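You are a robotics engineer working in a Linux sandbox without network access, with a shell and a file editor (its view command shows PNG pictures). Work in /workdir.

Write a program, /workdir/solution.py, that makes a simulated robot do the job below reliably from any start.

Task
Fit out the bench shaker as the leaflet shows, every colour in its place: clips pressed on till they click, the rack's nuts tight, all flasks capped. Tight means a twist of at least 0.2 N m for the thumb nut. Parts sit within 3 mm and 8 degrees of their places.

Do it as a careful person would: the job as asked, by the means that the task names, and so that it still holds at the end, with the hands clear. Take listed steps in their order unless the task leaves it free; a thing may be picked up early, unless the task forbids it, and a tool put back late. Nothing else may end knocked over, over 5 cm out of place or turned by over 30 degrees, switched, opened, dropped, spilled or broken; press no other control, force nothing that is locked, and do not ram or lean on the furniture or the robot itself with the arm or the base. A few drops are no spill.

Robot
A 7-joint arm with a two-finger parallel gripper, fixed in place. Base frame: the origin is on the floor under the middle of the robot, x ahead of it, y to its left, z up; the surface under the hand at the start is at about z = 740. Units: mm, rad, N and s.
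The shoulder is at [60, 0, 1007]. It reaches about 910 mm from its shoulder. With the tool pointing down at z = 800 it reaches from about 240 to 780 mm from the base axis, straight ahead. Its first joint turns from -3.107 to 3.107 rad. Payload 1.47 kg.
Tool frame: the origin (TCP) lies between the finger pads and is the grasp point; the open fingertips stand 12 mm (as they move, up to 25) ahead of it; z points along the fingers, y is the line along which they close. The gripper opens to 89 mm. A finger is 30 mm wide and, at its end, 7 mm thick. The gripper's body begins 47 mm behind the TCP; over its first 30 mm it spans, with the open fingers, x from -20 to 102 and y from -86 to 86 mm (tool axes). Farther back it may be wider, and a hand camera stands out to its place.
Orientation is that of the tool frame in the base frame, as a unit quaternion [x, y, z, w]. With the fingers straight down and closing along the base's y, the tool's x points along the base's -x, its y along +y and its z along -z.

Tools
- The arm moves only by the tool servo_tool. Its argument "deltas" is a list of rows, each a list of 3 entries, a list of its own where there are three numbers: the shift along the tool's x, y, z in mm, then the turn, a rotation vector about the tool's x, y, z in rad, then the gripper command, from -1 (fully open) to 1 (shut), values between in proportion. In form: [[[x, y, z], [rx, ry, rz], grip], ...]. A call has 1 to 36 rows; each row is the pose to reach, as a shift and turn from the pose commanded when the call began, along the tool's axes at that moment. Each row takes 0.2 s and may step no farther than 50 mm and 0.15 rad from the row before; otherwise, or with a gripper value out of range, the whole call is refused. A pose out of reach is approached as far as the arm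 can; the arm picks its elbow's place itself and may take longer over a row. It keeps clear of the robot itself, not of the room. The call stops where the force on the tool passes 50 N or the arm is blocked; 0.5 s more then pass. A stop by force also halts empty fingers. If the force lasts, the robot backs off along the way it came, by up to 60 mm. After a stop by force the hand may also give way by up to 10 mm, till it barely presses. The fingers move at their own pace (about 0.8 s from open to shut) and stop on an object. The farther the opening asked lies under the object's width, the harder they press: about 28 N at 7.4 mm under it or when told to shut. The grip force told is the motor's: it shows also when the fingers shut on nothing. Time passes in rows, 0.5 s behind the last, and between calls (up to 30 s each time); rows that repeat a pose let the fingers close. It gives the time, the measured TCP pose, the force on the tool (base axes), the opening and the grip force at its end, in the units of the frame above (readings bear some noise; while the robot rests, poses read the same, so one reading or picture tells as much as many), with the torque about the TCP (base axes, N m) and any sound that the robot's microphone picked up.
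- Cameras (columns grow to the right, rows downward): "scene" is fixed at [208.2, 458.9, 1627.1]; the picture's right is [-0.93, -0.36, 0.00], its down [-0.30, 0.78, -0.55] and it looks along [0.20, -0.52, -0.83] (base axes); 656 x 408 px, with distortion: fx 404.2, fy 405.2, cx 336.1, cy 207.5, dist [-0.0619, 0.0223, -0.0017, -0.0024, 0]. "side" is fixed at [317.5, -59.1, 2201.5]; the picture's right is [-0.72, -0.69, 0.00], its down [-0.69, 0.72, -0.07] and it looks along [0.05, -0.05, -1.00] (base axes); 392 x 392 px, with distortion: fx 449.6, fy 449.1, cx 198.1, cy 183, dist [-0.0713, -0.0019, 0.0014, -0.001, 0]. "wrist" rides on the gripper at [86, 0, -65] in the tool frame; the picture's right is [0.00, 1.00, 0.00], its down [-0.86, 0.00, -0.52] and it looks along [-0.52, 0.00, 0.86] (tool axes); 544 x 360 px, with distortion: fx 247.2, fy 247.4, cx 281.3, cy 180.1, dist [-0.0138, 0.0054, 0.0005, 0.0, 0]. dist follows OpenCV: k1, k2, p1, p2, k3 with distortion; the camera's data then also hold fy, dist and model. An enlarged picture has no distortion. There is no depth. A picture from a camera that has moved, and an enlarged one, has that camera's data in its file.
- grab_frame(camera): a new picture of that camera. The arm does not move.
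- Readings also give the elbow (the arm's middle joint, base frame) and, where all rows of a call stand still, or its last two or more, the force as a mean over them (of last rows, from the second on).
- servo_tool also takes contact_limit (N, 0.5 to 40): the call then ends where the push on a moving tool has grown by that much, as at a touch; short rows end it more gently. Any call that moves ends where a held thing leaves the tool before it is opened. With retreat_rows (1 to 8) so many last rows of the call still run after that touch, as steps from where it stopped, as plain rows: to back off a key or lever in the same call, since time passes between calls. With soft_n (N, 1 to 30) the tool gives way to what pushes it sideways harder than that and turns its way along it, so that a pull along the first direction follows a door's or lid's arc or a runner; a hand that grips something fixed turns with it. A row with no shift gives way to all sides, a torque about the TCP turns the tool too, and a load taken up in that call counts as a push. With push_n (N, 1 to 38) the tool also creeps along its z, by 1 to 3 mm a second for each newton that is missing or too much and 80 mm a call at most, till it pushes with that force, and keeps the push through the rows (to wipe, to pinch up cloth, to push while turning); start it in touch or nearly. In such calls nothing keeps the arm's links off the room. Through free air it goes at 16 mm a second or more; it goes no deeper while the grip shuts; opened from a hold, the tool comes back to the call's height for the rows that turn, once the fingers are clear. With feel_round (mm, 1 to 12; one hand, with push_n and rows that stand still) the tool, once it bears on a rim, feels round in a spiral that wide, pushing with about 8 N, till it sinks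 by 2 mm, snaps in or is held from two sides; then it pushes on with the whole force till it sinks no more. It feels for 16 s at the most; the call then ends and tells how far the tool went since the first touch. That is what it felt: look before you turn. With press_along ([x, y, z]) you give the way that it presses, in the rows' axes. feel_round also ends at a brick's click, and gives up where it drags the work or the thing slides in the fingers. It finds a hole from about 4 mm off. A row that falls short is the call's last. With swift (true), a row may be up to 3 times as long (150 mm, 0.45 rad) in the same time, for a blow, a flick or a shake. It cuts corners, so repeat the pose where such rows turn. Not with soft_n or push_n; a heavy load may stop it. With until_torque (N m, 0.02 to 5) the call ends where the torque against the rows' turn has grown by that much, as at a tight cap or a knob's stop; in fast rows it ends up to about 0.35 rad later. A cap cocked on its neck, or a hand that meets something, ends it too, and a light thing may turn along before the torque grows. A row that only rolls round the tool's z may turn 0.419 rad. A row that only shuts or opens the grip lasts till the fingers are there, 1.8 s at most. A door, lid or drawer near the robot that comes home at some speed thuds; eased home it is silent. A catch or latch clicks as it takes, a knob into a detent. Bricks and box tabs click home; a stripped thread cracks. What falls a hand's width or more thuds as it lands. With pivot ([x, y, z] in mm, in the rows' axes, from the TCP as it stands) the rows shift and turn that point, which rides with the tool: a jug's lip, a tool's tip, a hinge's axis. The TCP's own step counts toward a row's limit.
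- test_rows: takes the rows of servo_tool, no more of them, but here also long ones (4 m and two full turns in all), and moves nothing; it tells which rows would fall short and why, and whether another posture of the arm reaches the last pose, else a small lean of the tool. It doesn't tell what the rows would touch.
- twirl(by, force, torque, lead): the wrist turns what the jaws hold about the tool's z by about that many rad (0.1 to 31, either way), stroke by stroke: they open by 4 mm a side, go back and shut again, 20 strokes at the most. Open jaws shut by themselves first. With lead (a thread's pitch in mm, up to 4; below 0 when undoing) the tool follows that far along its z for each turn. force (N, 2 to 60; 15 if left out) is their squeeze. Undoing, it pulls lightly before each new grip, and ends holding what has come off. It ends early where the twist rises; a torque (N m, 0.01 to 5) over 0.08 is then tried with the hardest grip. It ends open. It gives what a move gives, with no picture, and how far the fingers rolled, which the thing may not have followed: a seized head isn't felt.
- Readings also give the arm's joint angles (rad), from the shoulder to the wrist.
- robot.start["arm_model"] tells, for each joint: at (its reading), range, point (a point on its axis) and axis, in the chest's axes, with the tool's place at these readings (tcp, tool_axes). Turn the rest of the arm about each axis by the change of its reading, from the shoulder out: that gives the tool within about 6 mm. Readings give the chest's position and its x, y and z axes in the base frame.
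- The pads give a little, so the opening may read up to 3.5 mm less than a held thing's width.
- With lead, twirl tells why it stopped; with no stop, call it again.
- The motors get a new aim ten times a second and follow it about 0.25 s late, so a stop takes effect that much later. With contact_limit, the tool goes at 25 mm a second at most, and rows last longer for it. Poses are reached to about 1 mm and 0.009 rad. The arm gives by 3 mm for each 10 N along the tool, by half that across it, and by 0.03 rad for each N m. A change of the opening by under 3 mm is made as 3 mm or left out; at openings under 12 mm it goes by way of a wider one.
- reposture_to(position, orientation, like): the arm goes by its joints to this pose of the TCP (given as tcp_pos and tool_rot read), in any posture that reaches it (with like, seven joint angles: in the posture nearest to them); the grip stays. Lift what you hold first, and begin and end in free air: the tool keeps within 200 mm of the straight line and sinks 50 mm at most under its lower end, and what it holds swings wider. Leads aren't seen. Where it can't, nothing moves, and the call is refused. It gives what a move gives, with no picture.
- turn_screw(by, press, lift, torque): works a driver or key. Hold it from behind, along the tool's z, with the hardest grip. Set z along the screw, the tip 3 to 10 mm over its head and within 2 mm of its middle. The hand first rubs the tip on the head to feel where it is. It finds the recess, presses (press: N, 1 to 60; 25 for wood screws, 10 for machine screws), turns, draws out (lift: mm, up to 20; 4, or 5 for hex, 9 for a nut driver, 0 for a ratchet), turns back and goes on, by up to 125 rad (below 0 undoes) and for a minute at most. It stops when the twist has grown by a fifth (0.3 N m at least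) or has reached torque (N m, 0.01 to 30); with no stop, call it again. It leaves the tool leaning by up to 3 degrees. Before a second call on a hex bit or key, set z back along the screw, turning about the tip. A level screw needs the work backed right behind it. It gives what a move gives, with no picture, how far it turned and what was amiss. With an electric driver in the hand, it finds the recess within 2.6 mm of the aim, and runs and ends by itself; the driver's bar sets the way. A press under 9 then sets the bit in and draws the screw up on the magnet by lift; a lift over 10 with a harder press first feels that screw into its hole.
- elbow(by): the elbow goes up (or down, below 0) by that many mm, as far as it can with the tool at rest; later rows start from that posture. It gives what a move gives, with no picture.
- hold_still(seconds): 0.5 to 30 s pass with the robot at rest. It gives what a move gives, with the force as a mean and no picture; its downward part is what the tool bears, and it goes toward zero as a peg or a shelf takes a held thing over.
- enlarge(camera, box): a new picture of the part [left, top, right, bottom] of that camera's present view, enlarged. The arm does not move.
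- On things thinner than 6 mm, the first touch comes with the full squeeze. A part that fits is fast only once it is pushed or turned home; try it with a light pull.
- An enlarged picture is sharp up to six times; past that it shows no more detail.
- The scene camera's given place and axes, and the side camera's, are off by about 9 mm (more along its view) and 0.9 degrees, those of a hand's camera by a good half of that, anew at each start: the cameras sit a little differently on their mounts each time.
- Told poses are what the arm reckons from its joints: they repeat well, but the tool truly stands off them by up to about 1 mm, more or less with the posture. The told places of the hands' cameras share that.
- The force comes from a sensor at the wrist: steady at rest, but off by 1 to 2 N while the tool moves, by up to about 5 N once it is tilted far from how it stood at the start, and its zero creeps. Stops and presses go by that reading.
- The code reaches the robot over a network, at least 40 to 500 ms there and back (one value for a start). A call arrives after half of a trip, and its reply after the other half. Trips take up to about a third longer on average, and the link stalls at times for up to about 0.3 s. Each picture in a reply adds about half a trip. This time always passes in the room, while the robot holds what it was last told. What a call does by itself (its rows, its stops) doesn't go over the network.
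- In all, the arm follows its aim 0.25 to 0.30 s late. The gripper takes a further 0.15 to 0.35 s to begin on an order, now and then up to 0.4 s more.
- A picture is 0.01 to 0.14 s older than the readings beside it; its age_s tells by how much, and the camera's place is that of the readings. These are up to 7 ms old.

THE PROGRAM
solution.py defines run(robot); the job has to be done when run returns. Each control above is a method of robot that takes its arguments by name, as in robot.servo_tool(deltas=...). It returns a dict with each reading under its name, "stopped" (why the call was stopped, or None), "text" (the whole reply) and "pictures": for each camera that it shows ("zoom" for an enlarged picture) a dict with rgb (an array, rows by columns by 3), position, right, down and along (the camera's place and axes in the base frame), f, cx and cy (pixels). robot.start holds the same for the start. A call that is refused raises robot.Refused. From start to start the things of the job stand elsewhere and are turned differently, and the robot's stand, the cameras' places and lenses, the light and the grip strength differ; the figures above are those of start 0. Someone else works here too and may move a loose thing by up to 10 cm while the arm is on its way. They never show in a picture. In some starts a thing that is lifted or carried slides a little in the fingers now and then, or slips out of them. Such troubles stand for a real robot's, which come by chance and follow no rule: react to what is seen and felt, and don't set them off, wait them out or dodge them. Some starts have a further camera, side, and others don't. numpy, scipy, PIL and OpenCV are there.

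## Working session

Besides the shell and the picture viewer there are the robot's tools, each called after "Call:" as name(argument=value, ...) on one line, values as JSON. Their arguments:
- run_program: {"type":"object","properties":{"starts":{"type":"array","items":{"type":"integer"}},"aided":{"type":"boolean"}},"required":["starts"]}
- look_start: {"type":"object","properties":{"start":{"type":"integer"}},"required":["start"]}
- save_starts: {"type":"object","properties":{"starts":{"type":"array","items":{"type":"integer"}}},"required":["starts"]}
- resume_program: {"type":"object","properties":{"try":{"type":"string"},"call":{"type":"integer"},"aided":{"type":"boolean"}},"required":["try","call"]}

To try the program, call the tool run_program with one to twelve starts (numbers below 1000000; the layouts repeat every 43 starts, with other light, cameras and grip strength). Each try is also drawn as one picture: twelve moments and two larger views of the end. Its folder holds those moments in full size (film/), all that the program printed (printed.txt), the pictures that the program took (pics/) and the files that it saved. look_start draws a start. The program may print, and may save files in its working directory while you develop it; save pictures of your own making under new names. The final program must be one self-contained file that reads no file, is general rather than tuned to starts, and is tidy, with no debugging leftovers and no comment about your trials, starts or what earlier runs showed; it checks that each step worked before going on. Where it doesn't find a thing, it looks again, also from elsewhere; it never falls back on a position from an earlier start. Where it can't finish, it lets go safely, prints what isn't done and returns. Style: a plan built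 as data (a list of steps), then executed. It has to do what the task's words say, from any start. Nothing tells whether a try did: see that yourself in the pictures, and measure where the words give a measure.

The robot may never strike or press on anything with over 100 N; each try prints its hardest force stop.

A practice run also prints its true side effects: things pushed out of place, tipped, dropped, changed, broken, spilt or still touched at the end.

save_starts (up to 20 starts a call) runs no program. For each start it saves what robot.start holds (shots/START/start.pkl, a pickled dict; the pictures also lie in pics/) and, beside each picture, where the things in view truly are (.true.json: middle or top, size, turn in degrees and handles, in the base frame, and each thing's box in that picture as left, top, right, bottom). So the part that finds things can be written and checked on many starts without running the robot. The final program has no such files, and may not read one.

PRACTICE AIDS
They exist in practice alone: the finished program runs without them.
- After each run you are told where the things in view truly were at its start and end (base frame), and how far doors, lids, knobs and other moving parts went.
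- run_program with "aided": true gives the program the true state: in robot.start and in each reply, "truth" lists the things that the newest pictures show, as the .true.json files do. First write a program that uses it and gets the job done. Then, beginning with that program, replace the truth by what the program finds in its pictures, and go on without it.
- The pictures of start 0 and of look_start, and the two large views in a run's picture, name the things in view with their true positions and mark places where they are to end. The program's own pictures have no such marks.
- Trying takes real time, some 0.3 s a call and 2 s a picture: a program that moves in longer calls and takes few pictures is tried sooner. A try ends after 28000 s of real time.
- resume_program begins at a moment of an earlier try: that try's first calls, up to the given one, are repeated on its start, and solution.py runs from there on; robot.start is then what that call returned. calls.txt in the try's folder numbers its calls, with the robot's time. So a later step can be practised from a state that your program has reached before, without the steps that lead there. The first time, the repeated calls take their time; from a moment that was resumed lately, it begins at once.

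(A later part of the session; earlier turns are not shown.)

```bash
cd /workdir && cat dev/src/40_arm* dev/src/55_moves* dev/src/90_run*
```

```text
# ------------------------------------------------------------------ the arm

FULLY_OPEN = 88.8
FINGERS_DOWN = tip(np.pi)
STRETCH = 638.0                     # the farthest from the shoulder that the wrist is sent


def tool_pose(at, yaw, lean=0.0):
    """The camera looks toward `yaw`; a lean above 0 raises it and points the fingers to its side."""
    return pose(at, (0, 0, yaw)) @ FINGERS_DOWN @ tip(lean)


def above(tool, height):
    return shift(z=height) @ tool


def tilt_cost(tilt):
    return np.where(tilt < deg(78), tilt / deg(8) + (tilt / deg(30)) ** 3, np.inf)


class Arm:
    """Moves, grips and takes pictures.

    Ways are laid out in bearings: azimuth and radius about the shoulder, height, the hand's
    twist against the azimuth (which the last joint allows from about 0 to 2 pi), and its tilt.
    """

    def __init__(self, robot):
        self.robot = robot
        start = robot.start
        self.shoulder = np.add(start['chest position'], start['arm_model']['point'][0])
        self.grip_command = -1.0
        self.clicks = 0
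        self.shunned = []           # poses that the robot has declined, or from which a grip has failed
        self.read(start)
        self.lens = start['pictures'].get('wrist') or robot.grab_frame(camera='wrist')['pictures']['wrist']
        self.mount_error = np.eye(4)
        self.mount = inv(self.tool) @ camera_pose(self.lens)

    def read(self, reply):
        self.reply = reply
        self.tool = pose(reply['tcp_pos'], Rotation.from_quat(reply['tool_rot']).as_rotvec())
        self.opening = min(max(reply['opening'], 0.0), FULLY_OPEN)
        self.joints = reply['joint angles']
        self.clicks += any(sound in str(reply.get('heard')) for sound in ('snap', 'click'))
        return reply

    # -- what it can reach

    def bearings(self, tool):
        x, y, _ = tool[:3, 3] - self.shoulder
        azimuth, yaw = np.arctan2(y, x), yaw_of(tool)
        twist = (yaw - azimuth) % (2 * np.pi)
        if tool is self.tool and abs(twist - np.pi) > deg(155):
            twist += 2 * np.pi * round((np.pi - self.joints[6] - twist) / (2 * np.pi))
        return np.r_[azimuth, np.hypot(x, y), tool[2, 3], twist, turn_of(inv(tool_pose((0, 0, 0), yaw)) @ tool)]

    def pose_at(self, bearings):
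        azimuth, radius, height, twist = bearings[:4]
        at = self.shoulder * (1, 1, 0) + radius * heading(azimuth) + (0, 0, height)
        return tool_pose(at, azimuth + twist) @ pose(turn=bearings[4:])

    def stretch(self, tools):
        """How far from the shoulder the wrist has to be for each pose."""
        away = np.einsum('...i,...ij->...j', self.shoulder - tools[..., :3, 3], tools[..., :3, :3]) + (0, 0, 247)
        return np.hypot(away[..., 2], np.hypot(away[..., 0], away[..., 1]) - 76)

    def strain(self, tools, from_twist=np.pi):
        """How awkward each pose is for the arm; infinite if it is out of reach."""
        x, y, _ = np.moveaxis(tools[..., :3, 3] - self.shoulder, -1, 0)
        twist = (np.arctan2(-tools[..., 0, 1], tools[..., 1, 1]) - np.arctan2(y, x)) % (2 * np.pi)
        stretch, tilt = self.stretch(tools), np.arccos(np.clip(-tools[..., 2, 2], -1, 1))
        fine = ((stretch < STRETCH) & (np.hypot(x, y) > 200) & (abs(twist - np.pi) < deg(150))
                & (abs(tools[..., 2, 1]) < 0.83))
        for shunned in self.shunned:
            fine &= ((norm(tools[..., :3, 3] - shunned[:3, 3], axis=-1) > 90)
                     | ((tools[..., :3, :3] * shunned[:3, :3]).sum((-1, -2)) < 1 + 2 * np.cos(deg(22))))
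        return np.where(fine, (stretch - 615).clip(0) / 10 + tilt_cost(tilt) + abs(twist - from_twist) / 5, np.inf)

    def way(self, corners, step=32.0, turn=0.11):
        """Poses from one set of bearings to the next, no farther apart than the step and the turn."""
        poses = []
        for start, end in zip(corners, corners[1:]):
            change = end - start
            length = norm([change[0] * max(start[1], end[1]), *change[1:3]])
            count = int(max(length / step, (abs(change[0] + change[3]) + norm(change[4:])) / turn)) + 1
            poses += [self.pose_at(start + change * min(k / count, 1)) for k in range(1, count + 2)]
        return poses

    def rows(self, poses):
        """The poses as shifts and turns from the present one; the turns run on smoothly past half a circle."""
        rows, turn = [], np.zeros(3)
        for step in inv(self.tool) @ np.array(poses):
            short = turn_of(step)
            long = short * (1 - 2 * np.pi / max(norm(short), 1e-9))
            turn = short if norm(short - turn) <= norm(long - turn) else long
            rows.append([step[:3, 3].tolist(), turn.tolist(), self.grip_command])
        return rows

    def can_follow(self, poses):
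        """Asks the robot, without moving."""
        some = poses[::-(len(poses) // 36 + 1)][::-1]
        return 'would fall short' not in self.robot.test_rows(deltas=self.rows(some))

    # -- moving

    def follow(self, poses, **guard):
        """Goes through the poses; returns whether it got to the end."""
        for first in range(0, len(poses), 28):
            some = poses[first:first + 28]
            stopped = self.read(self.robot.servo_tool(deltas=self.rows(some), **guard))['stopped']
            miss = inv(some[-1]) @ self.tool
            if stopped or norm(miss[:3, 3]) > 14 or norm(turn_of(miss)) > 0.035:
                return False
        return True

    def go(self, goal, step=20.0, **guard):
        """Goes to a pose near by and lets the arm settle there."""
        return self.follow(self.way([self.bearings(self.tool), self.bearings(goal)], step) + [goal], **guard)

    def feel_to(self, goal, force=5):
        """Goes slowly to a pose near by, unless it meets something on two goes."""
        return any(self.go(goal, 4.5, contact_limit=force) for _ in range(2))

    def lower(self, goal, force):
        """Goes down to a pose, slowly over its last part, and on till it pushes with that force."""
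        stages = [self.bearings(one) for one in (self.tool, above(goal, 3), above(goal, -5))]
        self.follow(self.way(stages[:2], 2.5)[:-1] + self.way(stages[1:], 0.85), contact_limit=force)

    def is_wound(self):
        return max(abs(self.joints[2]), abs(self.joints[4])) > 1.5 or self.joints[5] < -0.3

    def unwind(self, height):
        """Rises to a height and takes the ordinary posture there, fingers down."""
        for _ in range(20):
            bearings = self.bearings(self.tool)
            if bearings[2] > height - 10:
                break
            bearings[1] -= np.clip(bearings[1] - 400, 0, 60) * (bearings[2] > height - 130)
            bearings[2] += 40
            self.go(self.pose_at(bearings))
        if self.tool[2, 3] < height - 70:
            raise Trouble('the arm cannot rise')
        azimuth = self.bearings(self.tool)[0]
        goal = self.pose_at(np.array([azimuth, 400, height, np.pi, 0, 0, 0]))
        self.read(self.robot.reposture_to(
            position=goal[:3, 3].tolist(), orientation=Rotation.from_matrix(goal[:3, :3]).as_quat().tolist(),
            like=[azimuth, 0.0, 0.0, 1.8, 0.0, 1.3, 0.0]))

    def grip(self, opening):
        self.grip_command = float(np.clip(1 - 2 * opening / FULLY_OPEN, -1, 1))
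        self.follow([self.tool])

    # -- looking

    def camera_at(self, eye, yaw, slope):
        """The tool's pose that puts the camera at `eye`, with the part of its picture that the
        fingers leave free looking toward `yaw`, by `slope` off the vertical."""
        tool = tool_pose((0, 0, 0), yaw, deg(15) - slope)
        return pose(eye - carry(tool, self.mount[:3, 3])) @ tool

    def look(self, points=None):
        """A view without distortion, enlarged to the part that holds the points."""
        size = np.array(self.lens['rgb'].shape[1::-1])
        low, high = np.zeros(2), size
        if points is not None:
            local = carry(inv(self.tool @ self.mount @ self.mount_error), points)
            pixels = self.lens['f'] * local[:, :2] / local[:, 2:].clip(10) + (self.lens['cx'], self.lens['cy'])
            pixels = pixels.clip(0, size)
            span = size * np.clip(((np.ptp(pixels, axis=0) + 12) / size).max(), 0.2, 1)
            low = ((pixels.min(0) + pixels.max(0) - span) / 2).clip(0, size - span)
            high = low + span
        picture = self.robot.enlarge(camera='wrist', box=[int(value) for value in (*low, *high)])['pictures']['zoom']
        self.tool = camera_pose(picture) @ inv(self.mount)
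        return View(picture, self.tool, self.opening, self.mount_error)


# ------------------------------------------------------------------ choosing how to hold

HOVER = 55.0                        # how far off a part the hand stops to look
JAW_ROOM = 13.0                     # how much wider than a part the fingers open
# Where on the pads a part is pinched: off their middle, from their end, and what that costs in firmness.
PAD_SPOTS = [(0, 13, 0), (0, 10, 0.7), (0, 7, 2), (-6, 6, 4), (6, 6, 4), (-9, 5, 7), (9, 5, 7)]
# For the fingertips, the hand and the wrist: the least room, ample room, and how little a lack of it counts.
CLEARANCES = [(1.2, 7, 3), (2, 14, 8), (2, 25, 40)]


@dataclass(eq=False)
class Grasp:
    """A grip, with the tool's pose in the part's frame."""
    grip: Grip
    tool: np.ndarray
    cost: float = 0.0


@dataclass
class Stand:
    """A pose of the tool at a part, and one a little way off from which it is approached."""
    cost: float = np.inf
    tool: np.ndarray = None
    hover: np.ndarray = None
    opening: float = 0.0

    @property
    def way_out(self):
        return (self.hover - self.tool)[:3, 3]


@dataclass
class Move:
    cost: float = np.inf
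    grasp: Grasp = None
    start: Stand = None
    end: Stand = None

    @property
    def place(self):
        """The part's pose at the end."""
        return self.end.tool @ inv(self.grasp.tool)


def cheapest(options):
    return min(options, key=lambda option: option.cost)


@lru_cache(maxsize=None)
def grasps_of(shape, firm=True):
    """The firm grasps, or the others, in which the hand touches the part with the pads alone."""
    part, grasps = Solids([(np.eye(4), shape.solids)]), []
    grips = [grip for grip in HANDLING[shape].grips if grip.firm == firm]
    for grip, lean, (across, bite, cost) in itertools.product(grips, range(180, -180, -5 if firm else -15), PAD_SPOTS):
        tool = grip.frame @ tool_pose((0, 0, 0), 0, deg(lean)) @ shift(across, 0, bite - tip_ahead(grip.width))
        if all(part.distance(carry(tool, points)) > 0.8 for points in hand_skin(round(grip.width + 3))):
            grasps.append(Grasp(grip, tool, grip.cost + cost))
    return tuple(grasps)


@lru_cache(maxsize=None)
def turns_of(shape):
    """The turns that leave a shape unchanged."""
    return np.array([spin(angle) for angle in np.arange(0, 6.28, shape.period or deg(15))])


def backed_off(tools, distance):
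    """The poses moved as straight up as they can be with the fingers staying on either side of a part."""
    up = (0, 0, 1) - tools[..., :3, 1] * tools[..., 2:3, 1]
    moved = tools.copy()
    moved[..., :3, 3] += distance * up / norm(up, axis=-1, keepdims=True).clip(1e-6)
    return moved


def cramp_cost(clearances):
    """How short of room the hand is with these clearances of its parts; infinite if it may touch something."""
    cost = 0.0
    for clear, (least, ample, leniency) in zip(clearances, CLEARANCES):
        cost = cost + np.where(clear < least, np.inf, np.maximum(ample - clear, 0) ** 2 / leniency)
        if np.isinf(cost).all():
            break
    return cost


@lru_cache(maxsize=64)
def least_costs(shape, grasps, up, on_ground):
    """What a stand costs at least with each grasp, for a part in whose frame `up` is the vertical."""
    verticals = (np.r_[up, -(shape.skin @ up).min()] @ turns_of(shape)) @ np.array([one.tool for one in grasps])
    costs = tilt_cost(np.arccos(np.clip(-verticals[..., 2], -1, 1)))
    for cost, vertical, grasp in zip(costs, verticals, grasps * on_ground):
        cost += cramp_cost((points @ vertical[:, :3].T).min(0) + vertical[:, 3]
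                           for points in hand_skin(round(grasp.grip.width + JAW_ROOM)))
    return costs.min(1)


class Chooser:
    """Finds the handiest way to take a part to its seat, given the room that there is."""

    def __init__(self, bench, part, seat):
        self.bench, self.arm, self.part, self.seat = bench, bench.arm, part, seat
        self.clearances = bench.room(part)
        self.daring = 0.0           # by how much the least room is cut when there is no other way
        self.twist = self.arm.bearings(self.arm.tool)[3]
        self.known = {}

    def cramp(self, tool, opening):
        return cramp_cost(clear + self.daring for clear in self.clearances(tool, opening))

    def stand(self, tools, opening, taking=False):
        """The handiest of the tool's poses; one for taking a part may also be approached along the fingers."""
        best = Stand()
        for hovers, extra in [(backed_off(tools, HOVER), 0), (tools @ shift(z=-HOVER), 6)][:1 + taking]:
            strains = extra + (self.arm.strain(tools, self.twist) + self.arm.strain(hovers, self.twist)) / 2
            strains -= 0 if taking else 8 * tools[:, 2, 0].clip(None, 0)        # a camera that hangs low sees little
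            for k in np.argsort(strains):
                cramp = 0.0
                for share in (0, 0.5, 1):
                    if strains[k] + cramp < best.cost:
                        cramp = max(cramp, self.cramp(tools[k] + share * (hovers[k] - tools[k]), opening))
                if strains[k] + cramp < best.cost:
                    best = Stand(strains[k] + cramp, tools[k], hovers[k], opening)
        return best

    def stand_at(self, place, grasp, taking):
        """The handiest stand for a grasp on the part in a pose; the fingers open less far where room is short."""
        key = place.tobytes(), grasp, taking, self.twist
            tools = place @ turns_of(self.part.shape) @ grasp.tool
            stands = [self.stand(tools, grasp.grip.width + JAW_ROOM / 2, taking)]
            stands[0].cost += 8
            if stands[0].cost < np.inf:
                stands.append(self.stand(tools, grasp.grip.width + JAW_ROOM, taking))
            self.known[key] = cheapest(stands)

    def direct(self, start, end, grasps, limit=np.inf):
        """The best move from one pose of the part to another; with no start, of the part that is held."""
        ends = [(place, taking, place is not self.part.pose and place is not self.seat)
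                for place, taking in ((start, True), (end, False)) if place is not None]
        ends.sort(key=lambda one: one[2])
        least = [least_costs(self.part.shape, grasps, tuple(place[2, :3].round(3)), spare) for place, _, spare in ends]
        bounds, best = sum(least) + [grasp.cost for grasp in grasps], Move(limit)
        for k in itertools.takewhile(lambda k: bounds[k] < best.cost, np.argsort(bounds, kind='stable')):
            cost, stands = bounds[k], {}
            for (place, taking, _), costs in zip(ends, least):
                if cost < best.cost:
                    stands[taking] = self.stand_at(place, grasps[k], taking)
                    cost += stands[taking].cost - costs[k]
            if cost < best.cost:
                best = Move(cost, grasps[k], stands.get(True), stands[False])
        return best if best.grasp else Move()

    def spare_places(self):
        """Poses in which the part can be laid down on free ground, each with the pose in which it comes to rest."""
        bench, shape = self.bench, self.part.shape
        relief, handling = bench.relief(self.part), HANDLING[shape]
        spots = [carry(floor.pose, (x, y, 0)) for floor in (bench.shaker, *bench.trays)
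                 for x in range(-140, 141, 10) for y in range(-130, 131, 10)]
        spots = np.array(spots)
        cells, radius = relief.cells(spots), min(norm(shape.corners - shape.middle, axis=1).max(), 45)
        even = ((relief.highest(radius)[cells] < spots[:, 2] + 1.5) & (relief.lowest(radius + 10)[cells] > spots[:, 2] - 1.5))
        around = relief.highest(12)[relief.cells(spots[:, None] + grid((100, 20), (100, 20), 0, 0, 0, 0)[:, :3])]
        drawback = (around - spots[:, 2:]).clip(0).mean(1) + norm(spots - self.part.middle, axis=1) / 30
        chosen = []
        for spot in spots[even][np.argsort(drawback[even])]:
            if len(chosen) < 4 and all(norm(spot - other) > 70 for other in chosen):
                chosen.append(spot)

        def laid(spot, azimuth, tilt):
            attitude = spin(azimuth) @ tip(deg(tilt)) @ spin(handling.lying_turn) @ pose(-shape.middle)
            return pose(spot - (0, 0, carry(attitude, shape.skin)[:, 2].min())) @ attitude

        ground = relief.highest(4)
        for spot, (tilt, rest) in itertools.product(chosen, handling.stances):
            for azimuth in np.arange(0, 6.28 if tilt % 180 else shape.period + 0.01, deg(30)):
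                place = laid(spot, azimuth, tilt)
                points = carry(place, shape.skin)
                if (ground[relief.cells(points)] < points[:, 2] + 1.5).all():
                    yield place, laid(spot, azimuth, rest)
        for kind, place in bench.berths:
            taken = any(one is not self.part and norm(one.at - place[:3, 3]) < 10 for one in bench.stock(shape))
            if kind is shape and place[2, 3] < bench.shaker.at[2] - 20 and not taken:
                yield place, place

    def by_way_of_rest(self, start, grasps, limit=np.inf):
        """The best move to a spare place from where a new grip takes the part on to its seat."""
        best = Move(limit)
        for place, rest in self.spare_places():
            extra = 10 + tilt_between(place, rest) / deg(3)
            if start is None and place is rest:     # a load that has missed one holder may well miss another
                extra += 150
            move = self.direct(start, place, grasps, 0.93 * best.cost - extra)
            if move.grasp:
                move.cost += extra
                onward = self.direct(rest, self.seat, grasps_of(self.part.shape), 0.93 * best.cost - move.cost)
                move.cost += min(onward.cost, 200 + tilt_between(rest, self.seat) / deg(2))
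                best = cheapest([best, move])
        return best if best.grasp else Move()

    def best_move(self):
        start, shape = self.part.pose, self.part.shape
        move = self.direct(start, self.seat, grasps_of(shape))
        for grasps, worth in ((grasps_of(shape), 50), (grasps_of(shape, firm=False), 80)):
            if grasps and move.cost > worth:
                move = cheapest([move, self.by_way_of_rest(start, grasps, move.cost)])
        return move

    def choose(self, held=None):
        """The best move toward the seat that the robot can follow; with `held`, one to lay that grasp's load aside."""
        arm, part = self.arm, self.part
        for _ in range(10):
            self.twist, self.known = arm.bearings(arm.tool)[3], {}
            move = self.by_way_of_rest(None, (held,)) if held else self.best_move()
            if move.grasp is None:
                if self.daring:
                    break
                self.daring = CLEARANCES[0][0]
                continue
            there = [] if held else arm.way(self.bench.high_way(move.start.hover), 60.0, 0.3) + [move.start.tool]
            self.twist = arm.bearings(there[-1])[3] if there else self.twist
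            move.end = self.stand_at(move.place, move.grasp, False)
            onward = (move.start.hover if there else arm.tool, move.end.hover, move.end.tool)
            corners = [arm.bearings(one) for one in onward]
            note('move', part, 'cost', round(move.cost, 1), 'lean', np.degrees(np.arctan2(move.grasp.tool[2, 0], -move.grasp.tool[2, 2])).round(), 'gcost', move.grasp.cost, 'firm' * move.grasp.grip.firm, 'jaw', move.start and round(move.start.opening - move.grasp.grip.width), 'from', np.degrees(corners[0][3:]).round(), 'to', np.degrees(corners[2][3:]).round(), 'place', (inv(self.bench.shaker.pose) @ move.place)[:3, 3], 'tilt', np.degrees(tilt_between(move.place, np.eye(4))).round())
            if arm.can_follow(there + arm.way(corners, 40.0, 0.2)):
                return move
            arm.shunned.append(move.end.tool if held or arm.can_follow(there) else move.start.tool)
        arm.shunned.clear()
        raise Trouble(f'the hand finds no way to move the {part}')




def run(robot):
    fitter, plan = Fitter(robot), []
    try:
        plan = fitter.prepare()
        fitter.execute(plan)
    except (Trouble, robot.Refused) as trouble:
        print(f'stopped: {trouble}')
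    with suppress(Trouble, robot.Refused):
        fitter.withdraw()
    left = ', '.join(str(step) for step in plan if not step.done) if plan else 'the whole job'
    print(f'not done: {left}' if left else 'the shaker is fitted out')
```

```bash
cd /workdir && sed -n 1,260p dev/src/50_bench*
```

```text
# ------------------------------------------------------------------ the bench

@dataclass
class Grip:
    """A place on a part where the fingers can close, along the y axis of its frame."""
    frame: np.ndarray
    width: float
    cost: float = 0.0
    firm: bool = True               # if not, the part may turn in the fingers, so it is only taken to free ground


def askew_grips(centre, width, height, rolls):
    """Grips across the corners of a part whose sides the fingers cannot get at squarely."""
    return [Grip(pose(centre, (roll, 0, 0)), width * np.cos(roll) + height * abs(np.sin(roll)), 6, False)
            for roll in deg([*rolls, *np.negative(rolls)])]


@dataclass
class Handling:
    """How a kind of part is found, held and put in place."""
    count: int
    least_quality: float            # of a fit that is believed
    entry: float                    # from the first touch of its holder down to its place
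    grips: list
    stances: list                   # to lay it down for a new grip: (tilt as it is let go, tilt at rest)
    colours: tuple = ()
    holder: Shape = None            # in or on which it stands in its tray
    lying_turn: float = 0.0         # about its own axis, when it lies on its side


HANDLING = {
    RACK: Handling(1, 0.55, 23, [
        *[Grip(shift(x, 0, 22), 30.0, abs(x) / 20) for x in (0, -14, 14, -28, 28, -42, 42)],
        *[grip for x in (0, -20, 20) for grip in askew_grips((x, 0, 22), 30.0, 30.0, (14, 26))],
        Grip(shift(z=5), 33.8, 6), Grip(pose((0, 8, 16.5), (-np.pi / 2, 0, 0)), 33.0, 6)],
        [(0, 0), (40, 0), (125, 90)], ('teal',), lying_turn=np.pi / 2),
    FLASK: Handling(4, 0.55, 21, [Grip(shift(z=70), 22.0)], [(0, 0), (20, 0), (102, 102)], FLASK_COLOURS),
    CLIP: Handling(4, 0.50, 7, [Grip(shift(z=28), 59.7), Grip(shift(z=4) @ spin(np.pi / 4), 57.2, 6)],
                   [(0, 0), (25, 0), (93, 93)], lying_turn=np.pi / 4),
    CAP: Handling(4, 0.50, 22, [Grip(shift(z=19), 28.4), Grip(shift(z=12.5), 28.4, 1), Grip(shift(z=6), 28.4, 2),
                                *askew_grips(CAP.middle, 28.4, 25.0, (22, 45, 68, 90))],
                  [(0, 0), (20, 0), (90, 90), (105, 90), (180, 180)], FLASK_COLOURS),
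    TUBE: Handling(5, 0.42, 27, [Grip(shift(z=90), 19.0), *[Grip(shift(z=z), 15.8, 5) for z in (65, 52, 38, 24)]],
                   [(89, 89), (70, 89)], TUBE_COLOURS, CUP),
    NUT: Handling(2, 0.40, 9, [Grip(shift(z=37), 26.0), Grip(shift(z=15), 16.0, 6)],
                  [(0, 0), (80.5, 80.5), (105, 80.5)], holder=PEG),
}
CLEAR_HEIGHT = 330.0                # over the bench, where the hand is clear of everything
ALL_ROUND = (45, 135, 225, 315)     # twists of the hand for views from four sides


def sits_at(part, place):
    """Whether a part is within 3 mm and 8 degrees of a place."""
    offset = inv(place) @ part.pose
    turn = wrapped(yaw_of(offset), part.shape.period) if part.shape.period else 0
    return norm(offset[:3, 3]) < 3 and max(tilt_between(place, part.pose), abs(turn)) < deg(8)


class Bench:
    """What stands where, and the looking and travelling that depend on it."""

    def __init__(self, robot):
        self.arm = Arm(robot)
        self.top = Thing(BENCH, shift(z=self.arm.shoulder[2] - 267))
        self.shaker = self.drawing = self.dark_grey = None
        self.trays, self.holders, self.parts = [], [], []
        self.seats = []             # (shape, pose in the shaker's frame) of the places on the platform
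        self.vain_hunts = []        # (shape, colour) for each search of the whole bench that has found nothing
        self.load = None            # the part in the hand
        self.hold = None            # its pose in the tool frame
        self.first_hold = None      # the same as it was gripped
        self.held_width = 0.0

    @property
    def berths(self):
        """Shape and pose for all places where a part fits in or on something."""
        shapes = {handling.holder: shape for shape, handling in HANDLING.items()}
        return ([(shape, self.shaker.pose @ seat) for shape, seat in self.seats]
                + [(shapes[holder.shape], holder.pose) for holder in self.holders])

    # -- room to move

    def things(self, *without):
        things = [self.top, self.shaker, self.drawing, *self.trays, *self.holders, *self.parts]
        return [thing for thing in things if thing is not None and thing not in without]

    def obstacles(self, *without):
        return [thing.body for thing in self.things(*without)]

    def room(self, *without):
        """A function that tells, for a pose and an opening, how clear fingertips, hand and wrist are."""
        solids = Solids(self.obstacles(self.load, *without))
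        return lambda tool, opening: (solids.distance(carry(tool, points)) for points in hand_skin(round(opening)))

    def relief(self, *without, ceiling=np.inf):
        points = np.concatenate([carry(thing.pose, thing.shape.fine_skin) for thing in self.things(self.top, *without)])
        return Relief(points[points[:, 2] < ceiling], self.shaker.at, self.top.at[2])

    def high_way(self, goal):
        """The corners of the empty hand's way, up and over to a pose, that leaves the most room."""
        arm, room = self.arm, self.room()
        start, end = arm.bearings(arm.tool), arm.bearings(goal)

        def raised(bearings, height):
            bearings = np.r_[bearings[:2], max(height, bearings[2]), bearings[3:]]
            while arm.stretch(arm.pose_at(bearings)) > STRETCH and bearings[1] > 300:
                bearings[1] -= 5
            return bearings

        def cost(corners):
            poses = arm.way(corners, 20.0)
            if arm.stretch(np.array(poses)).max() > STRETCH + 6:
                return np.inf
            clear = np.array([min(room(one, arm.opening)) for one in poses])
            return ((25 - clear).clip(0) ** 2).sum() / 20 + 1000 * (clear < 1).sum() + len(poses) / 4

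        ways = []
        for height, inward in itertools.product((160, 210, 260, 310), (0, 130)):
            height += self.top.at[2]
            first, last = raised(start, height), raised(end, height)
            middle = raised((first + last) / 2, height)
            middle[1] = max(middle[1] - inward, 260)
            ways.append([start, first, middle, last, end])
        return min(ways, key=cost)

    def straighten(self):
        """Unwinds the arm if it has wound itself up; returns whether it had."""
        if wound := self.arm.is_wound():
            self.arm.unwind(self.top.at[2] + CLEAR_HEIGHT)
        return wound

    def travel(self, goal):
        arm = self.arm
        self.straighten()
        for _ in range(2):
            if arm.follow(arm.way(self.high_way(goal)[:-1])) and arm.go(goal, 32.0):
                return
            why = arm.reply['stopped'] or 'out of reach'
            if not self.straighten():
                break
        raise Trouble(f'the arm has not got where it was sent ({why})')

    def low_way(self, goal, margin):
        """The way for the load to a pose, as low and over as even ground as can be, so that a slip does little harm.

        It is the cheapest way through a lattice of rows (along which the hand turns), lanes and layers.
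        """
        arm, relief = self.arm, self.relief(self.load)
        start, end = arm.bearings(arm.tool), arm.bearings(goal)
        span = (goal - arm.tool)[:3, 3]
        count = int(max(norm(span[:2]) / 10, (abs(end[3] - start[3]) + norm(end[4:] - start[4:])) / 0.12)) + 1
        axes = np.array([span * (1, 1, 0) / count, 10 * heading(np.arctan2(span[1], span[0]) + np.pi / 2), (0, 0, 8)])
        first, last = np.array([5, 20, 6 + round(max(-span[2], 0) / 8)]), np.array([5 + count, 20, 0])
        last[2] = first[2] + round(span[2] / 8)
        size = (count + 11, 41, max(first[2], last[2]) + 20)
        places = goal[:3, 3] + (np.moveaxis(np.indices(size), 0, -1) - last) @ axes

        def turned(row):
            return arm.pose_at(start + (end - start) * np.clip((row - first[0]) / count, 0, 1))[:3, :3]

        load = carry(self.hold, self.load.shape.skin)
        body = np.vstack([load, *hand_skin(round(arm.opening))])
        radius = min(norm(np.ptp(self.load.shape.corners, axis=0)[:2]) / 3, 35)
        tight, roomy, landing = relief.highest(5), relief.highest(14), relief.lowest(radius + 15)
        rough = (relief.highest(radius) - relief.lowest(radius)).clip(0, 35)
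        risk = np.zeros(size)
        for row, here in enumerate(places):
            tools = np.tile(np.eye(4), (*size[1:], 1, 1))
            tools[..., :3, :3], tools[..., :3, 3] = turned(row), here
            points, hanging = body @ turned(row).T, load @ turned(row).T
            cells, under = relief.cells(here[:, :1] + points), relief.cells(here + hanging.mean(0))
            blocked, close = (here[..., 2] < (heights[cells] - points[:, 2]).max(1, keepdims=True) + margin
                              for heights in (tight, roomy))
            drop = here[..., 2] + hanging[:, 2].min() - landing[under]
            x, y, _ = np.moveaxis(carry(inv(self.shaker.pose), here + hanging.mean(0)), -1, 0)
            astray = (x > 80) | (x < np.where(abs(y) > 215, -195, -60)) | (abs(y) > 410)
            risk[row] = np.where(blocked | (arm.stretch(tools) > STRETCH + 4), np.inf,
                                 1 + (drop / 30) ** 2 + rough[under] / 6 + 4 * close + 12 * astray)
        for row, lane, layer in (first, last):
            column = risk[row, lane, layer:]
            column[np.isinf(column) & (np.arange(len(column)) < 12)] = 5
        nodes = cheapest_way(risk, axes, first, last)
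        nodes = np.column_stack([np.interp(np.arange(-1, len(nodes), 0.5), range(len(nodes)), one) for one in nodes.T])
        nodes = gaussian_filter1d(nodes, 1.2, axis=0, mode='nearest')
        return [pose(goal[:3, 3] + (node - last) @ axes, turn_of(turned(node[0]))) for node in nodes] + [goal]

    def check_load(self):
        """Raises a trouble if the last move has ended with the fingers empty, or the load turned in them."""
        arm = self.arm
        if arm.reply['stopped']:
            arm.follow([arm.tool] * 2)
        if arm.opening < self.held_width - 5:
            raise Trouble(f'the {self.load} has slipped')

    def clear_overhang(self):
        """Draws a load that reaches under the platform's side out from there."""
        arm, start = self.arm, self.arm.tool
        body = np.vstack([carry(self.hold, self.load.shape.skin), hand_skin(round(arm.opening))[0]])
        x, y, z = carry(inv(self.shaker.pose) @ start, body).T
        under = (abs(x) < 90) & (135 < abs(y)) & (abs(y) < 161) & (z < -5)
        if under.any():
            up, out = np.clip(-9 - z[under].max(), 0, 25), np.sign(y.mean()) * (165 - abs(y[under]).min())
            for offset in ((0, 0, up), (0, out, up)):
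                arm.feel_to(pose(self.shaker.pose[:3, :3] @ offset) @ start)
                self.check_load()

    def bring(self, goal):
        """Carries the load to a pose, feeling for what may be in the way."""
        arm = self.arm
        for margin in (12, 18, 28, 40, 50):
            arrived = arm.follow(self.low_way(goal, margin), contact_limit=5)
            self.check_load()
            if arrived:
                return
            note('touched', arm.reply['stopped'], arm.reply['contact_force'])
            arm.go(above(arm.tool, 12), 5.0, contact_limit=12)
            self.check_load()
        raise Trouble(f'the {self.load} cannot be carried to its place')

    def visit(self, target, twist, slope, distance):
        """Points the camera at the target, at that slope off the vertical or the nearest one that works."""
        arm, room = self.arm, self.room()
        yaw = arm.bearings(pose(target))[0] + deg(twist)
        for tried in sorted(range(-25, 61, 5), key=lambda one: abs(one - slope)):
            sight = heading(yaw) * np.sin(deg(tried)) - (0, 0, np.cos(deg(tried)))
            tool = arm.camera_at(target - distance * sight, yaw, deg(tried))
            if arm.strain(tool) < np.inf and min(room(tool, arm.opening)) > 20:
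                with suppress(Trouble):
                    self.travel(tool)
                    return True
                break
        return False

    # -- finding things

    def find_shaker(self):
        """Looks over the bench, direction by direction, till the platform shows."""
        arm = self.arm
        level = self.top.at[2] + BENCH_DEPTH
        for azimuth in (10, 45, -25, 80, -60):
            self.travel(arm.pose_at(np.array([deg(azimuth), 330, level + 330, deg(32), 0, deg(-5), 0])))
            view = arm.look()
            ahead = arm.shoulder * (1, 1, 0) + 480 * heading(deg(azimuth)) + (0, 0, level)
            found = []
            for place in search(SHAKER, [view], ahead, 450, 3.0, 6):
                faces_away = place[:2, 0] @ (place[:2, 3] - arm.shoulder[:2]) < 0
                found.append(Thing(SHAKER, place @ spin(np.pi * faces_away)))
                refine(found[-1], [view], [], [10, 10, 8, 0, 0, 0.1], tolerances=(5, 3, 2, 1.5, 1))
            best = max(found, key=lambda one: one.quality)
            if best.quality > 0.55 and view.frames(view.project(carry(best.pose, SHAKER.corners))).mean() > 0.7:
                return best
        raise Trouble('the shaker is not to be seen')

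    def calibrate_camera(self):
        """Looks at the platform from all round, which tells how the camera sits on the hand."""
        views = []
        for twist, slope, distance in ((45, 35, 290), (100, 10, 270), (150, -10, 250), (180, 25, 210),
                                       (220, 5, 230), (265, 20, 260), (315, 35, 290)):
            if self.visit(self.shaker.at, twist, slope, distance):
                views.append(self.arm.look(carry(self.shaker.pose, SHAKER.corners * (0.9, 1, 0))))
```

```bash
cd /workdir && sed -n 261,500p dev/src/50_bench*
```

```text
        self.arm.mount_error = calibrate(self.shaker, views)
        self.dark_grey = colour_of(self.shaker, views, [])
        self.top.move(self.shaker.pose @ shift(z=-BENCH_DEPTH))

    def read_leaflet(self):
        """The colours of the tubes and of the flasks, from left to right."""
        for along, twist in ((-100, 320), (-100, 40), (-250, 310), (80, 50), (0, 280), (-200, 80)):
            if self.visit(carry(self.shaker.pose, (200, along, -20)), twist, 40, 380):
                drawing = find_drawing(self.arm.look())
                if drawing:
                    view = self.arm.look(carry(drawing.pose, DRAWING_SCALE * 1.5 * SHAKER.corners * (1, 1, 0)))
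                    self.drawing = find_drawing(view) or self.drawing
                    colours = self.drawing and read_drawing(self.drawing, view)
                    if colours:
                        return colours
        raise Trouble('the leaflet cannot be read')

    def survey(self, centre, half_sizes, twists, slope=20, distance=350):
        """Views from several sides of a box about a point, which stands square to the shaker."""
        box = carry(pose(centre, turn_of(self.shaker.pose)), list(itertools.product((-1, 1), repeat=3)) * np.array(half_sizes))
        twists = sorted(twists, reverse=bool(self.arm.bearings(self.arm.tool)[3] > np.pi))
        return [self.arm.look(box) for twist in twists if self.visit(centre, twist, slope, distance)]

    def find_tray(self, centre, views):
        tray, obstacles = Thing(TRAY, pose(centre, turn_of(self.shaker.pose))), self.obstacles()
        try_offsets(tray, views, obstacles, tray.pose, grid((45, 3), (45, 3), 0, 0, 0, (0.12, 0.02)), 4.0)
        refine(tray, views, obstacles, [5, 5, 0, 0, 0, 0.05], tolerances=(3, 2, 1.5, 1))
        note('tray', round(tray.quality, 2), (inv(self.shaker.pose) @ tray.pose)[:3, 3])
        if tray.quality > 0.6:
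            self.trays.append(tray)

    def judge(self, part, views, spread, tolerances):
        """Fits a supposed part to the views and names its colour; its quality is 0 if it cannot be a new part."""
        shape, obstacles, colours = part.shape, self.obstacles(), HANDLING[part.shape].colours
        obstacles += [holder.body for holder in self.holder_of(part)]
        support = refine(part, views, obstacles, spread, part.pose @ pose(shape.middle), tolerances)
        part.quality *= min(support / (0.25 * len(views) * len(shape.edges(np.array([0, 300, 300.0])))), 1)
        if colours:
            part.colour = colour_name(colour_of(part, views, obstacles), self.dark_grey, colours)
        twin = any(norm(one.middle - part.middle) < 15 or (colours and one.colour == part.colour)
                   for one in self.stock(shape))
        if twin or bool(colours) != bool(part.colour):
            part.quality = 0.0
        return part

    def standing(self, shape, views, centre, extent):
        """What may be parts of a shape that stand on the ground about a point."""
        solids, core = Solids([one.body for one in (self.shaker, *self.parts)]), shape.skin * 0.6 + (0, 0, 3)
        places = search(shape, views, centre, extent, 1.5 if shape is RACK else 1.0, 2 * HANDLING[shape].count + 8)
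        spread = [3, 3, 1.5, 0, 0, 0.1 * bool(shape.period)]
        return [self.judge(Thing(shape, place), views, spread, (2, 1.2, 0.8, 0.6))
                for place in places if solids.distance(carry(place, core)) > 0]

    def fallen(self, shape, views, centre, extent):
        """What may be parts of a shape that lie anyhow about a point, the likeliest first."""
        if not views:
            return []
        bench_level = self.top.at[2]
        rests = list(resting_places(shape, self.relief(), centre, extent))
        if abs(carry(inv(self.shaker.pose), centre)[1]) < 190 + extent:         # the platform's sides overhang
            rests += [(attitude, places[low]) for attitude, places
                      in resting_places(shape, self.relief(ceiling=bench_level + 60), centre, extent)
                      if (low := (places[:, 2] < bench_level + 45)
                          & (abs(carry(inv(self.shaker.pose), places)[:, 1]) < 215)).any()]
        places = search_fallen(shape, views, centre, rests, 16)
        places += [place for kind, place in self.berths
                   if kind is shape and norm((place[:3, 3] - centre)[:2]) < 1.5 * extent]
        obstacles, spread = self.obstacles(), [3, 3, 3, 0.15, 0.15, 0.15 * bool(shape.period)]
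        own_turns = grid(0, 0, 0, 0, 0, (shape.period / 2, 0.05))
        wedged = grid((6, 2), (6, 2), (6, 2), (0.1, 0.1), (0.1, 0.1), 0)

        def fitted(place, *searches):
            part = Thing(shape, place)
            for offsets in (*searches, own_turns):
                try_offsets(part, views, obstacles, part.pose @ pose(shape.middle), offsets, 2.0)
            return self.judge(part, views, spread, (2, 1.2, 0.8, 0.6, 0.5, 0.35))

        nudges = grid(0, 0, 0, (0.1, 0.1), (0.1, 0.1), 0)[:, None]
        found = best_first(best_first([fitted(place), fitted(place, wedged)])[0] for place in places)[:6]
        found = best_first(best_first(fitted(part.pose, nudge) for nudge in nudges)[0] for part in found)
        note('fallen', [(str(p), round(p.quality, 2), p.middle.round().tolist(), round(np.degrees(tilt_between(p.pose, np.eye(4))))) for p in found[:4]])
        return found

    def holder_of(self, part):
        """Yields the cup or peg that a part standing in a tray implies, unless it is known already."""
        holder = HANDLING[part.shape].holder
        stands_in_tray = tilt_between(part.pose, np.eye(4)) < deg(8) and part.at[2] < self.top.at[2] + 8
        if holder and stands_in_tray and all(norm(one.at - part.at) > 10 for one in self.holders):
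            yield Thing(holder, pose(part.at))

    def add(self, part):
        self.parts.append(part)
        self.holders += list(self.holder_of(part))

    def stock(self, shape):
        return [part for part in self.parts if part.shape is shape]

    def take_stock(self):
        """Finds the trays on either side of the shaker and the parts in them; looks again if any are missing."""
        sides = [carry(self.shaker.pose, (-60, side * 315, -TRAY_DEPTH)) for side in (-1, 1)]
        for extent, twists in ((150, (70, 180, 290)), (190, ALL_ROUND)):
            missing = [shape for shape, handling in HANDLING.items() if len(self.stock(shape)) < handling.count]
            if not missing:
                return
            views = [self.survey(centre + (0, 0, 25), (extent, 0.8 * extent, 25), twists, 20, 330) for centre in sides]
            for centre, seen in zip(sides, views):
                if all(norm(tray.at - centre) > 100 for tray in self.trays):
                    self.find_tray(centre, seen)
            for shape in missing:
                found = [part for centre, seen in zip(sides, views) for part in self.standing(shape, seen, centre, extent + 60)]
                note('spot', [(str(p), round(p.quality, 2), p.at.round().tolist()) for p in sorted(found, key=lambda one: -one.quality) if p.quality > .25])
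                for part in best_first(found):
                    known = self.stock(shape)
                    is_new = all(norm(one.at - part.at) > 20 and not (part.colour and one.colour == part.colour)
                                 for one in known)
                    if is_new and len(known) < HANDLING[shape].count and part.quality > HANDLING[shape].least_quality:
                        self.add(part)

    def inspect(self, shape, colour, middle):
        """Looks closely, from all round, for a part about a point; takes it into stock and returns it, or None."""
        reach = 0.35 * norm(np.ptp(shape.corners, axis=0)) + 15
        views = self.survey(middle, (reach, reach, 10), ALL_ROUND, 35, 230)
        for part in self.fallen(shape, views, middle, 24):
            if part.colour == colour and part.quality > HANDLING[shape].least_quality:
                if shape is CAP:
                    turn_hollow_to_foot(part, views, self.obstacles())
                note('found', part, round(part.quality, 2), part.middle, 'tilt', round(np.degrees(tilt_between(part.pose, np.eye(4)))), truth_off(part))
                self.add(part)
                return part
        return None

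    def hunt(self, shape, colour, near):
        """Looks for a part about a point, then all over the bench; takes it into stock and returns it, or None."""
        if self.vain_hunts.count((shape, colour)) >= 2:
            return None
        twists, slope = ((80, 150, 210, 280), 10) if (shape, colour) in self.vain_hunts else (ALL_ROUND, 25)
        tiles = [carry(self.shaker.pose, (x, y, 0)) for x in (-150, 70) for y in (-400, -200, 0, 200, 400)]
        for centre in [near] + sorted(tiles, key=lambda tile: norm((tile - near)[:2])):
            centre = np.r_[centre[:2], self.top.at[2] + 50]
            views = self.survey(centre, (115, 115, 40), twists, slope, 320)
            likely = [part for part in self.fallen(shape, views, centre, 130)
                      if part.colour == colour and part.quality > 0.7 * HANDLING[shape].least_quality]
            for k, guess in enumerate(likely[:3]):
                if all(norm(guess.middle - other.middle) > 20 for other in likely[:k]):
                    if part := self.inspect(shape, colour, guess.middle):
                        return part
        self.vain_hunts.append((shape, colour))
        return None

    def find_again(self, part, close_by=False):
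        """Finds a part that is not where it was; returns it as a new thing in stock, or None."""
        self.parts.remove(part)
        if part in self.shaker.riders:
            self.shaker.riders.remove(part)
        return ((close_by and self.inspect(part.shape, part.colour, part.middle))
                or self.hunt(part.shape, part.colour, part.middle))

    # -- close looks

    def sight(self, part, reach, if_hidden=False):
        """Corrects the place and heading of a part under the hand; returns whether it is there."""
        shape, frame = part.shape, pose(part.middle)
        corners = carry(part.pose, shape.corners)
        view = self.arm.look(corners + reach * np.sign(corners - part.middle) * (1, 1, 0))
        steady, moved = (Thing(shape, part.pose) for _ in range(2))
        obstacles = self.obstacles(part)
        lies = abs(part.pose[2, 2]) < 0.9
        has_heading = bool(shape.period) or lies
        turns, spread = (reach / 60, 0.02) if has_heading else 0, [2, 2, 0.3, 0, 0, 0.05 * has_heading]
        if refine(steady, [view], obstacles, spread, frame) < 12:
            note('hidden')
            return if_hidden
        try_offsets(moved, [view], obstacles, frame, grid((reach, 1), (reach, 1), 0, 0, 0, turns), 1.0)
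        refine(moved, [view], obstacles, spread, frame)
        best = moved if moved.quality > steady.quality + (0.1 if lies else -0.02) else steady
        note('sight', round(steady.quality, 2), round(moved.quality, 2), (inv(steady.pose) @ moved.pose)[:3, 3])
        part.quality = best.quality
        if seen := best.quality > 0.72 * HANDLING[shape].least_quality:
            part.move(best.pose)
        return seen

    def sight_load(self):
        """Corrects how the load sits in the fingers; a slide, and still more a swing, has to show clearly."""
        arm, part = self.arm, self.load
        view = arm.look(carry(arm.tool @ self.hold, part.shape.corners * 1.15 - (0, 0, 6)))
        pinch, gripped = arm.tool @ shift(z=tip_ahead(arm.opening) - 6), arm.tool @ self.first_hold
        obstacles = self.obstacles(part)
        askew, turn = abs(self.first_hold[0, 2]), 0.01 * bool(part.shape.period)

        def searched(start, roll, swing):
            fit, offsets = Thing(part.shape, start), grid((7, 1.2), 0, (5, 1.2), (roll, 0.025), (swing, 0.03), 0)
            try_offsets(fit, [view], obstacles, pinch, offsets, 1.2)
            refine(fit, [view], obstacles, [2, 1, 2, 0.015, 0.05, turn], pinch, (2, 1.2, 0.8, 0.5, 0.35, 0.25))
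            return fit

        steady = Thing(part.shape, gripped)
        refine(steady, [view], obstacles, [1, 0.5, 0.3 + askew, 0.003, 0.01 + 0.03 * askew, turn], pinch)
        starts = [arm.tool @ self.hold, *[above(gripped, -slide) for slide in (-8, 8, 16)]]
        fits = [steady, *[searched(start, *turns) for start in starts for turns in ((0.05, 0.09), (0, 0.3))]]
        best = max(fits, key=lambda fit: fit.quality - 0.06 * (fit is not steady)
                   - min(0.7 * tilt_between(fit.pose, gripped), 0.12))
        note('load', part, 'q', [round(fit.quality, 2) for fit in fits], fits.index(best), *(lambda m: (m[:3, 3].round(1), np.degrees(turn_of(m)).round(1)))(inv(pinch) @ best.pose @ inv(gripped) @ pinch))
        if best.quality > 0.6 * HANDLING[part.shape].least_quality:
            self.hold = inv(arm.tool) @ best.pose
        part.move(arm.tool @ self.hold)

    def fit_shaker(self, views, frame):
        """Corrects the shaker's pose by the views, turning it about the frame; searches farther if it has slid."""
        shaker = self.shaker
        obstacles = self.obstacles(shaker, *shaker.riders)
        refine(shaker, views, obstacles, [1.5, 1.5, 0.1, 0, 0, 0.003], frame)
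        if shaker.quality < 0.55:
            steady, to_beat = shaker.pose, max(shaker.quality + 0.15, 0.55)
            try_offsets(shaker, views, obstacles, frame, grid((24, 3), (24, 3), 0, 0, 0, (0.08, 0.02)), 3.0)
            refine(shaker, views, obstacles, [3, 3, 0.1, 0, 0, 0.02], frame, (2.5, 1.5, 1, 0.6, 0.35, 0.25))
            note('wide', round(to_beat, 2), round(shaker.quality, 2), (inv(steady) @ shaker.pose)[:3, 3])
            if shaker.quality < to_beat:
                shaker.move(steady)

    def sight_shaker(self, seat):
        """Corrects the shaker's pose by what shows of it round a seat."""
        shaker = self.shaker
        frame = shaker.pose @ seat
        around = seat[:3, 3] * (1, 1, 0) + list(itertools.product((-70, 70), (-70, 70), (0, 20)))
        self.fit_shaker([self.arm.look(carry(shaker.pose, around.clip((-90, -160, 0), (90, 160, 20))))], frame)
        note('shaker q', round(shaker.quality, 2), 'moved', (inv(frame) @ shaker.pose @ seat)[:3, 3], np.degrees(yaw_of(inv(frame) @ shaker.pose @ seat)).round(2))

    def survey_shaker(self):
        """Views of the whole platform, by which the shaker's pose is corrected."""
        views = self.survey(self.shaker.at + (0, 0, 65), (65, 140, 40), (100, 180, 260), 25, 250)
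        self.fit_shaker(views, self.shaker.pose)
        note('survey q', round(self.shaker.quality, 2))
        return views
```

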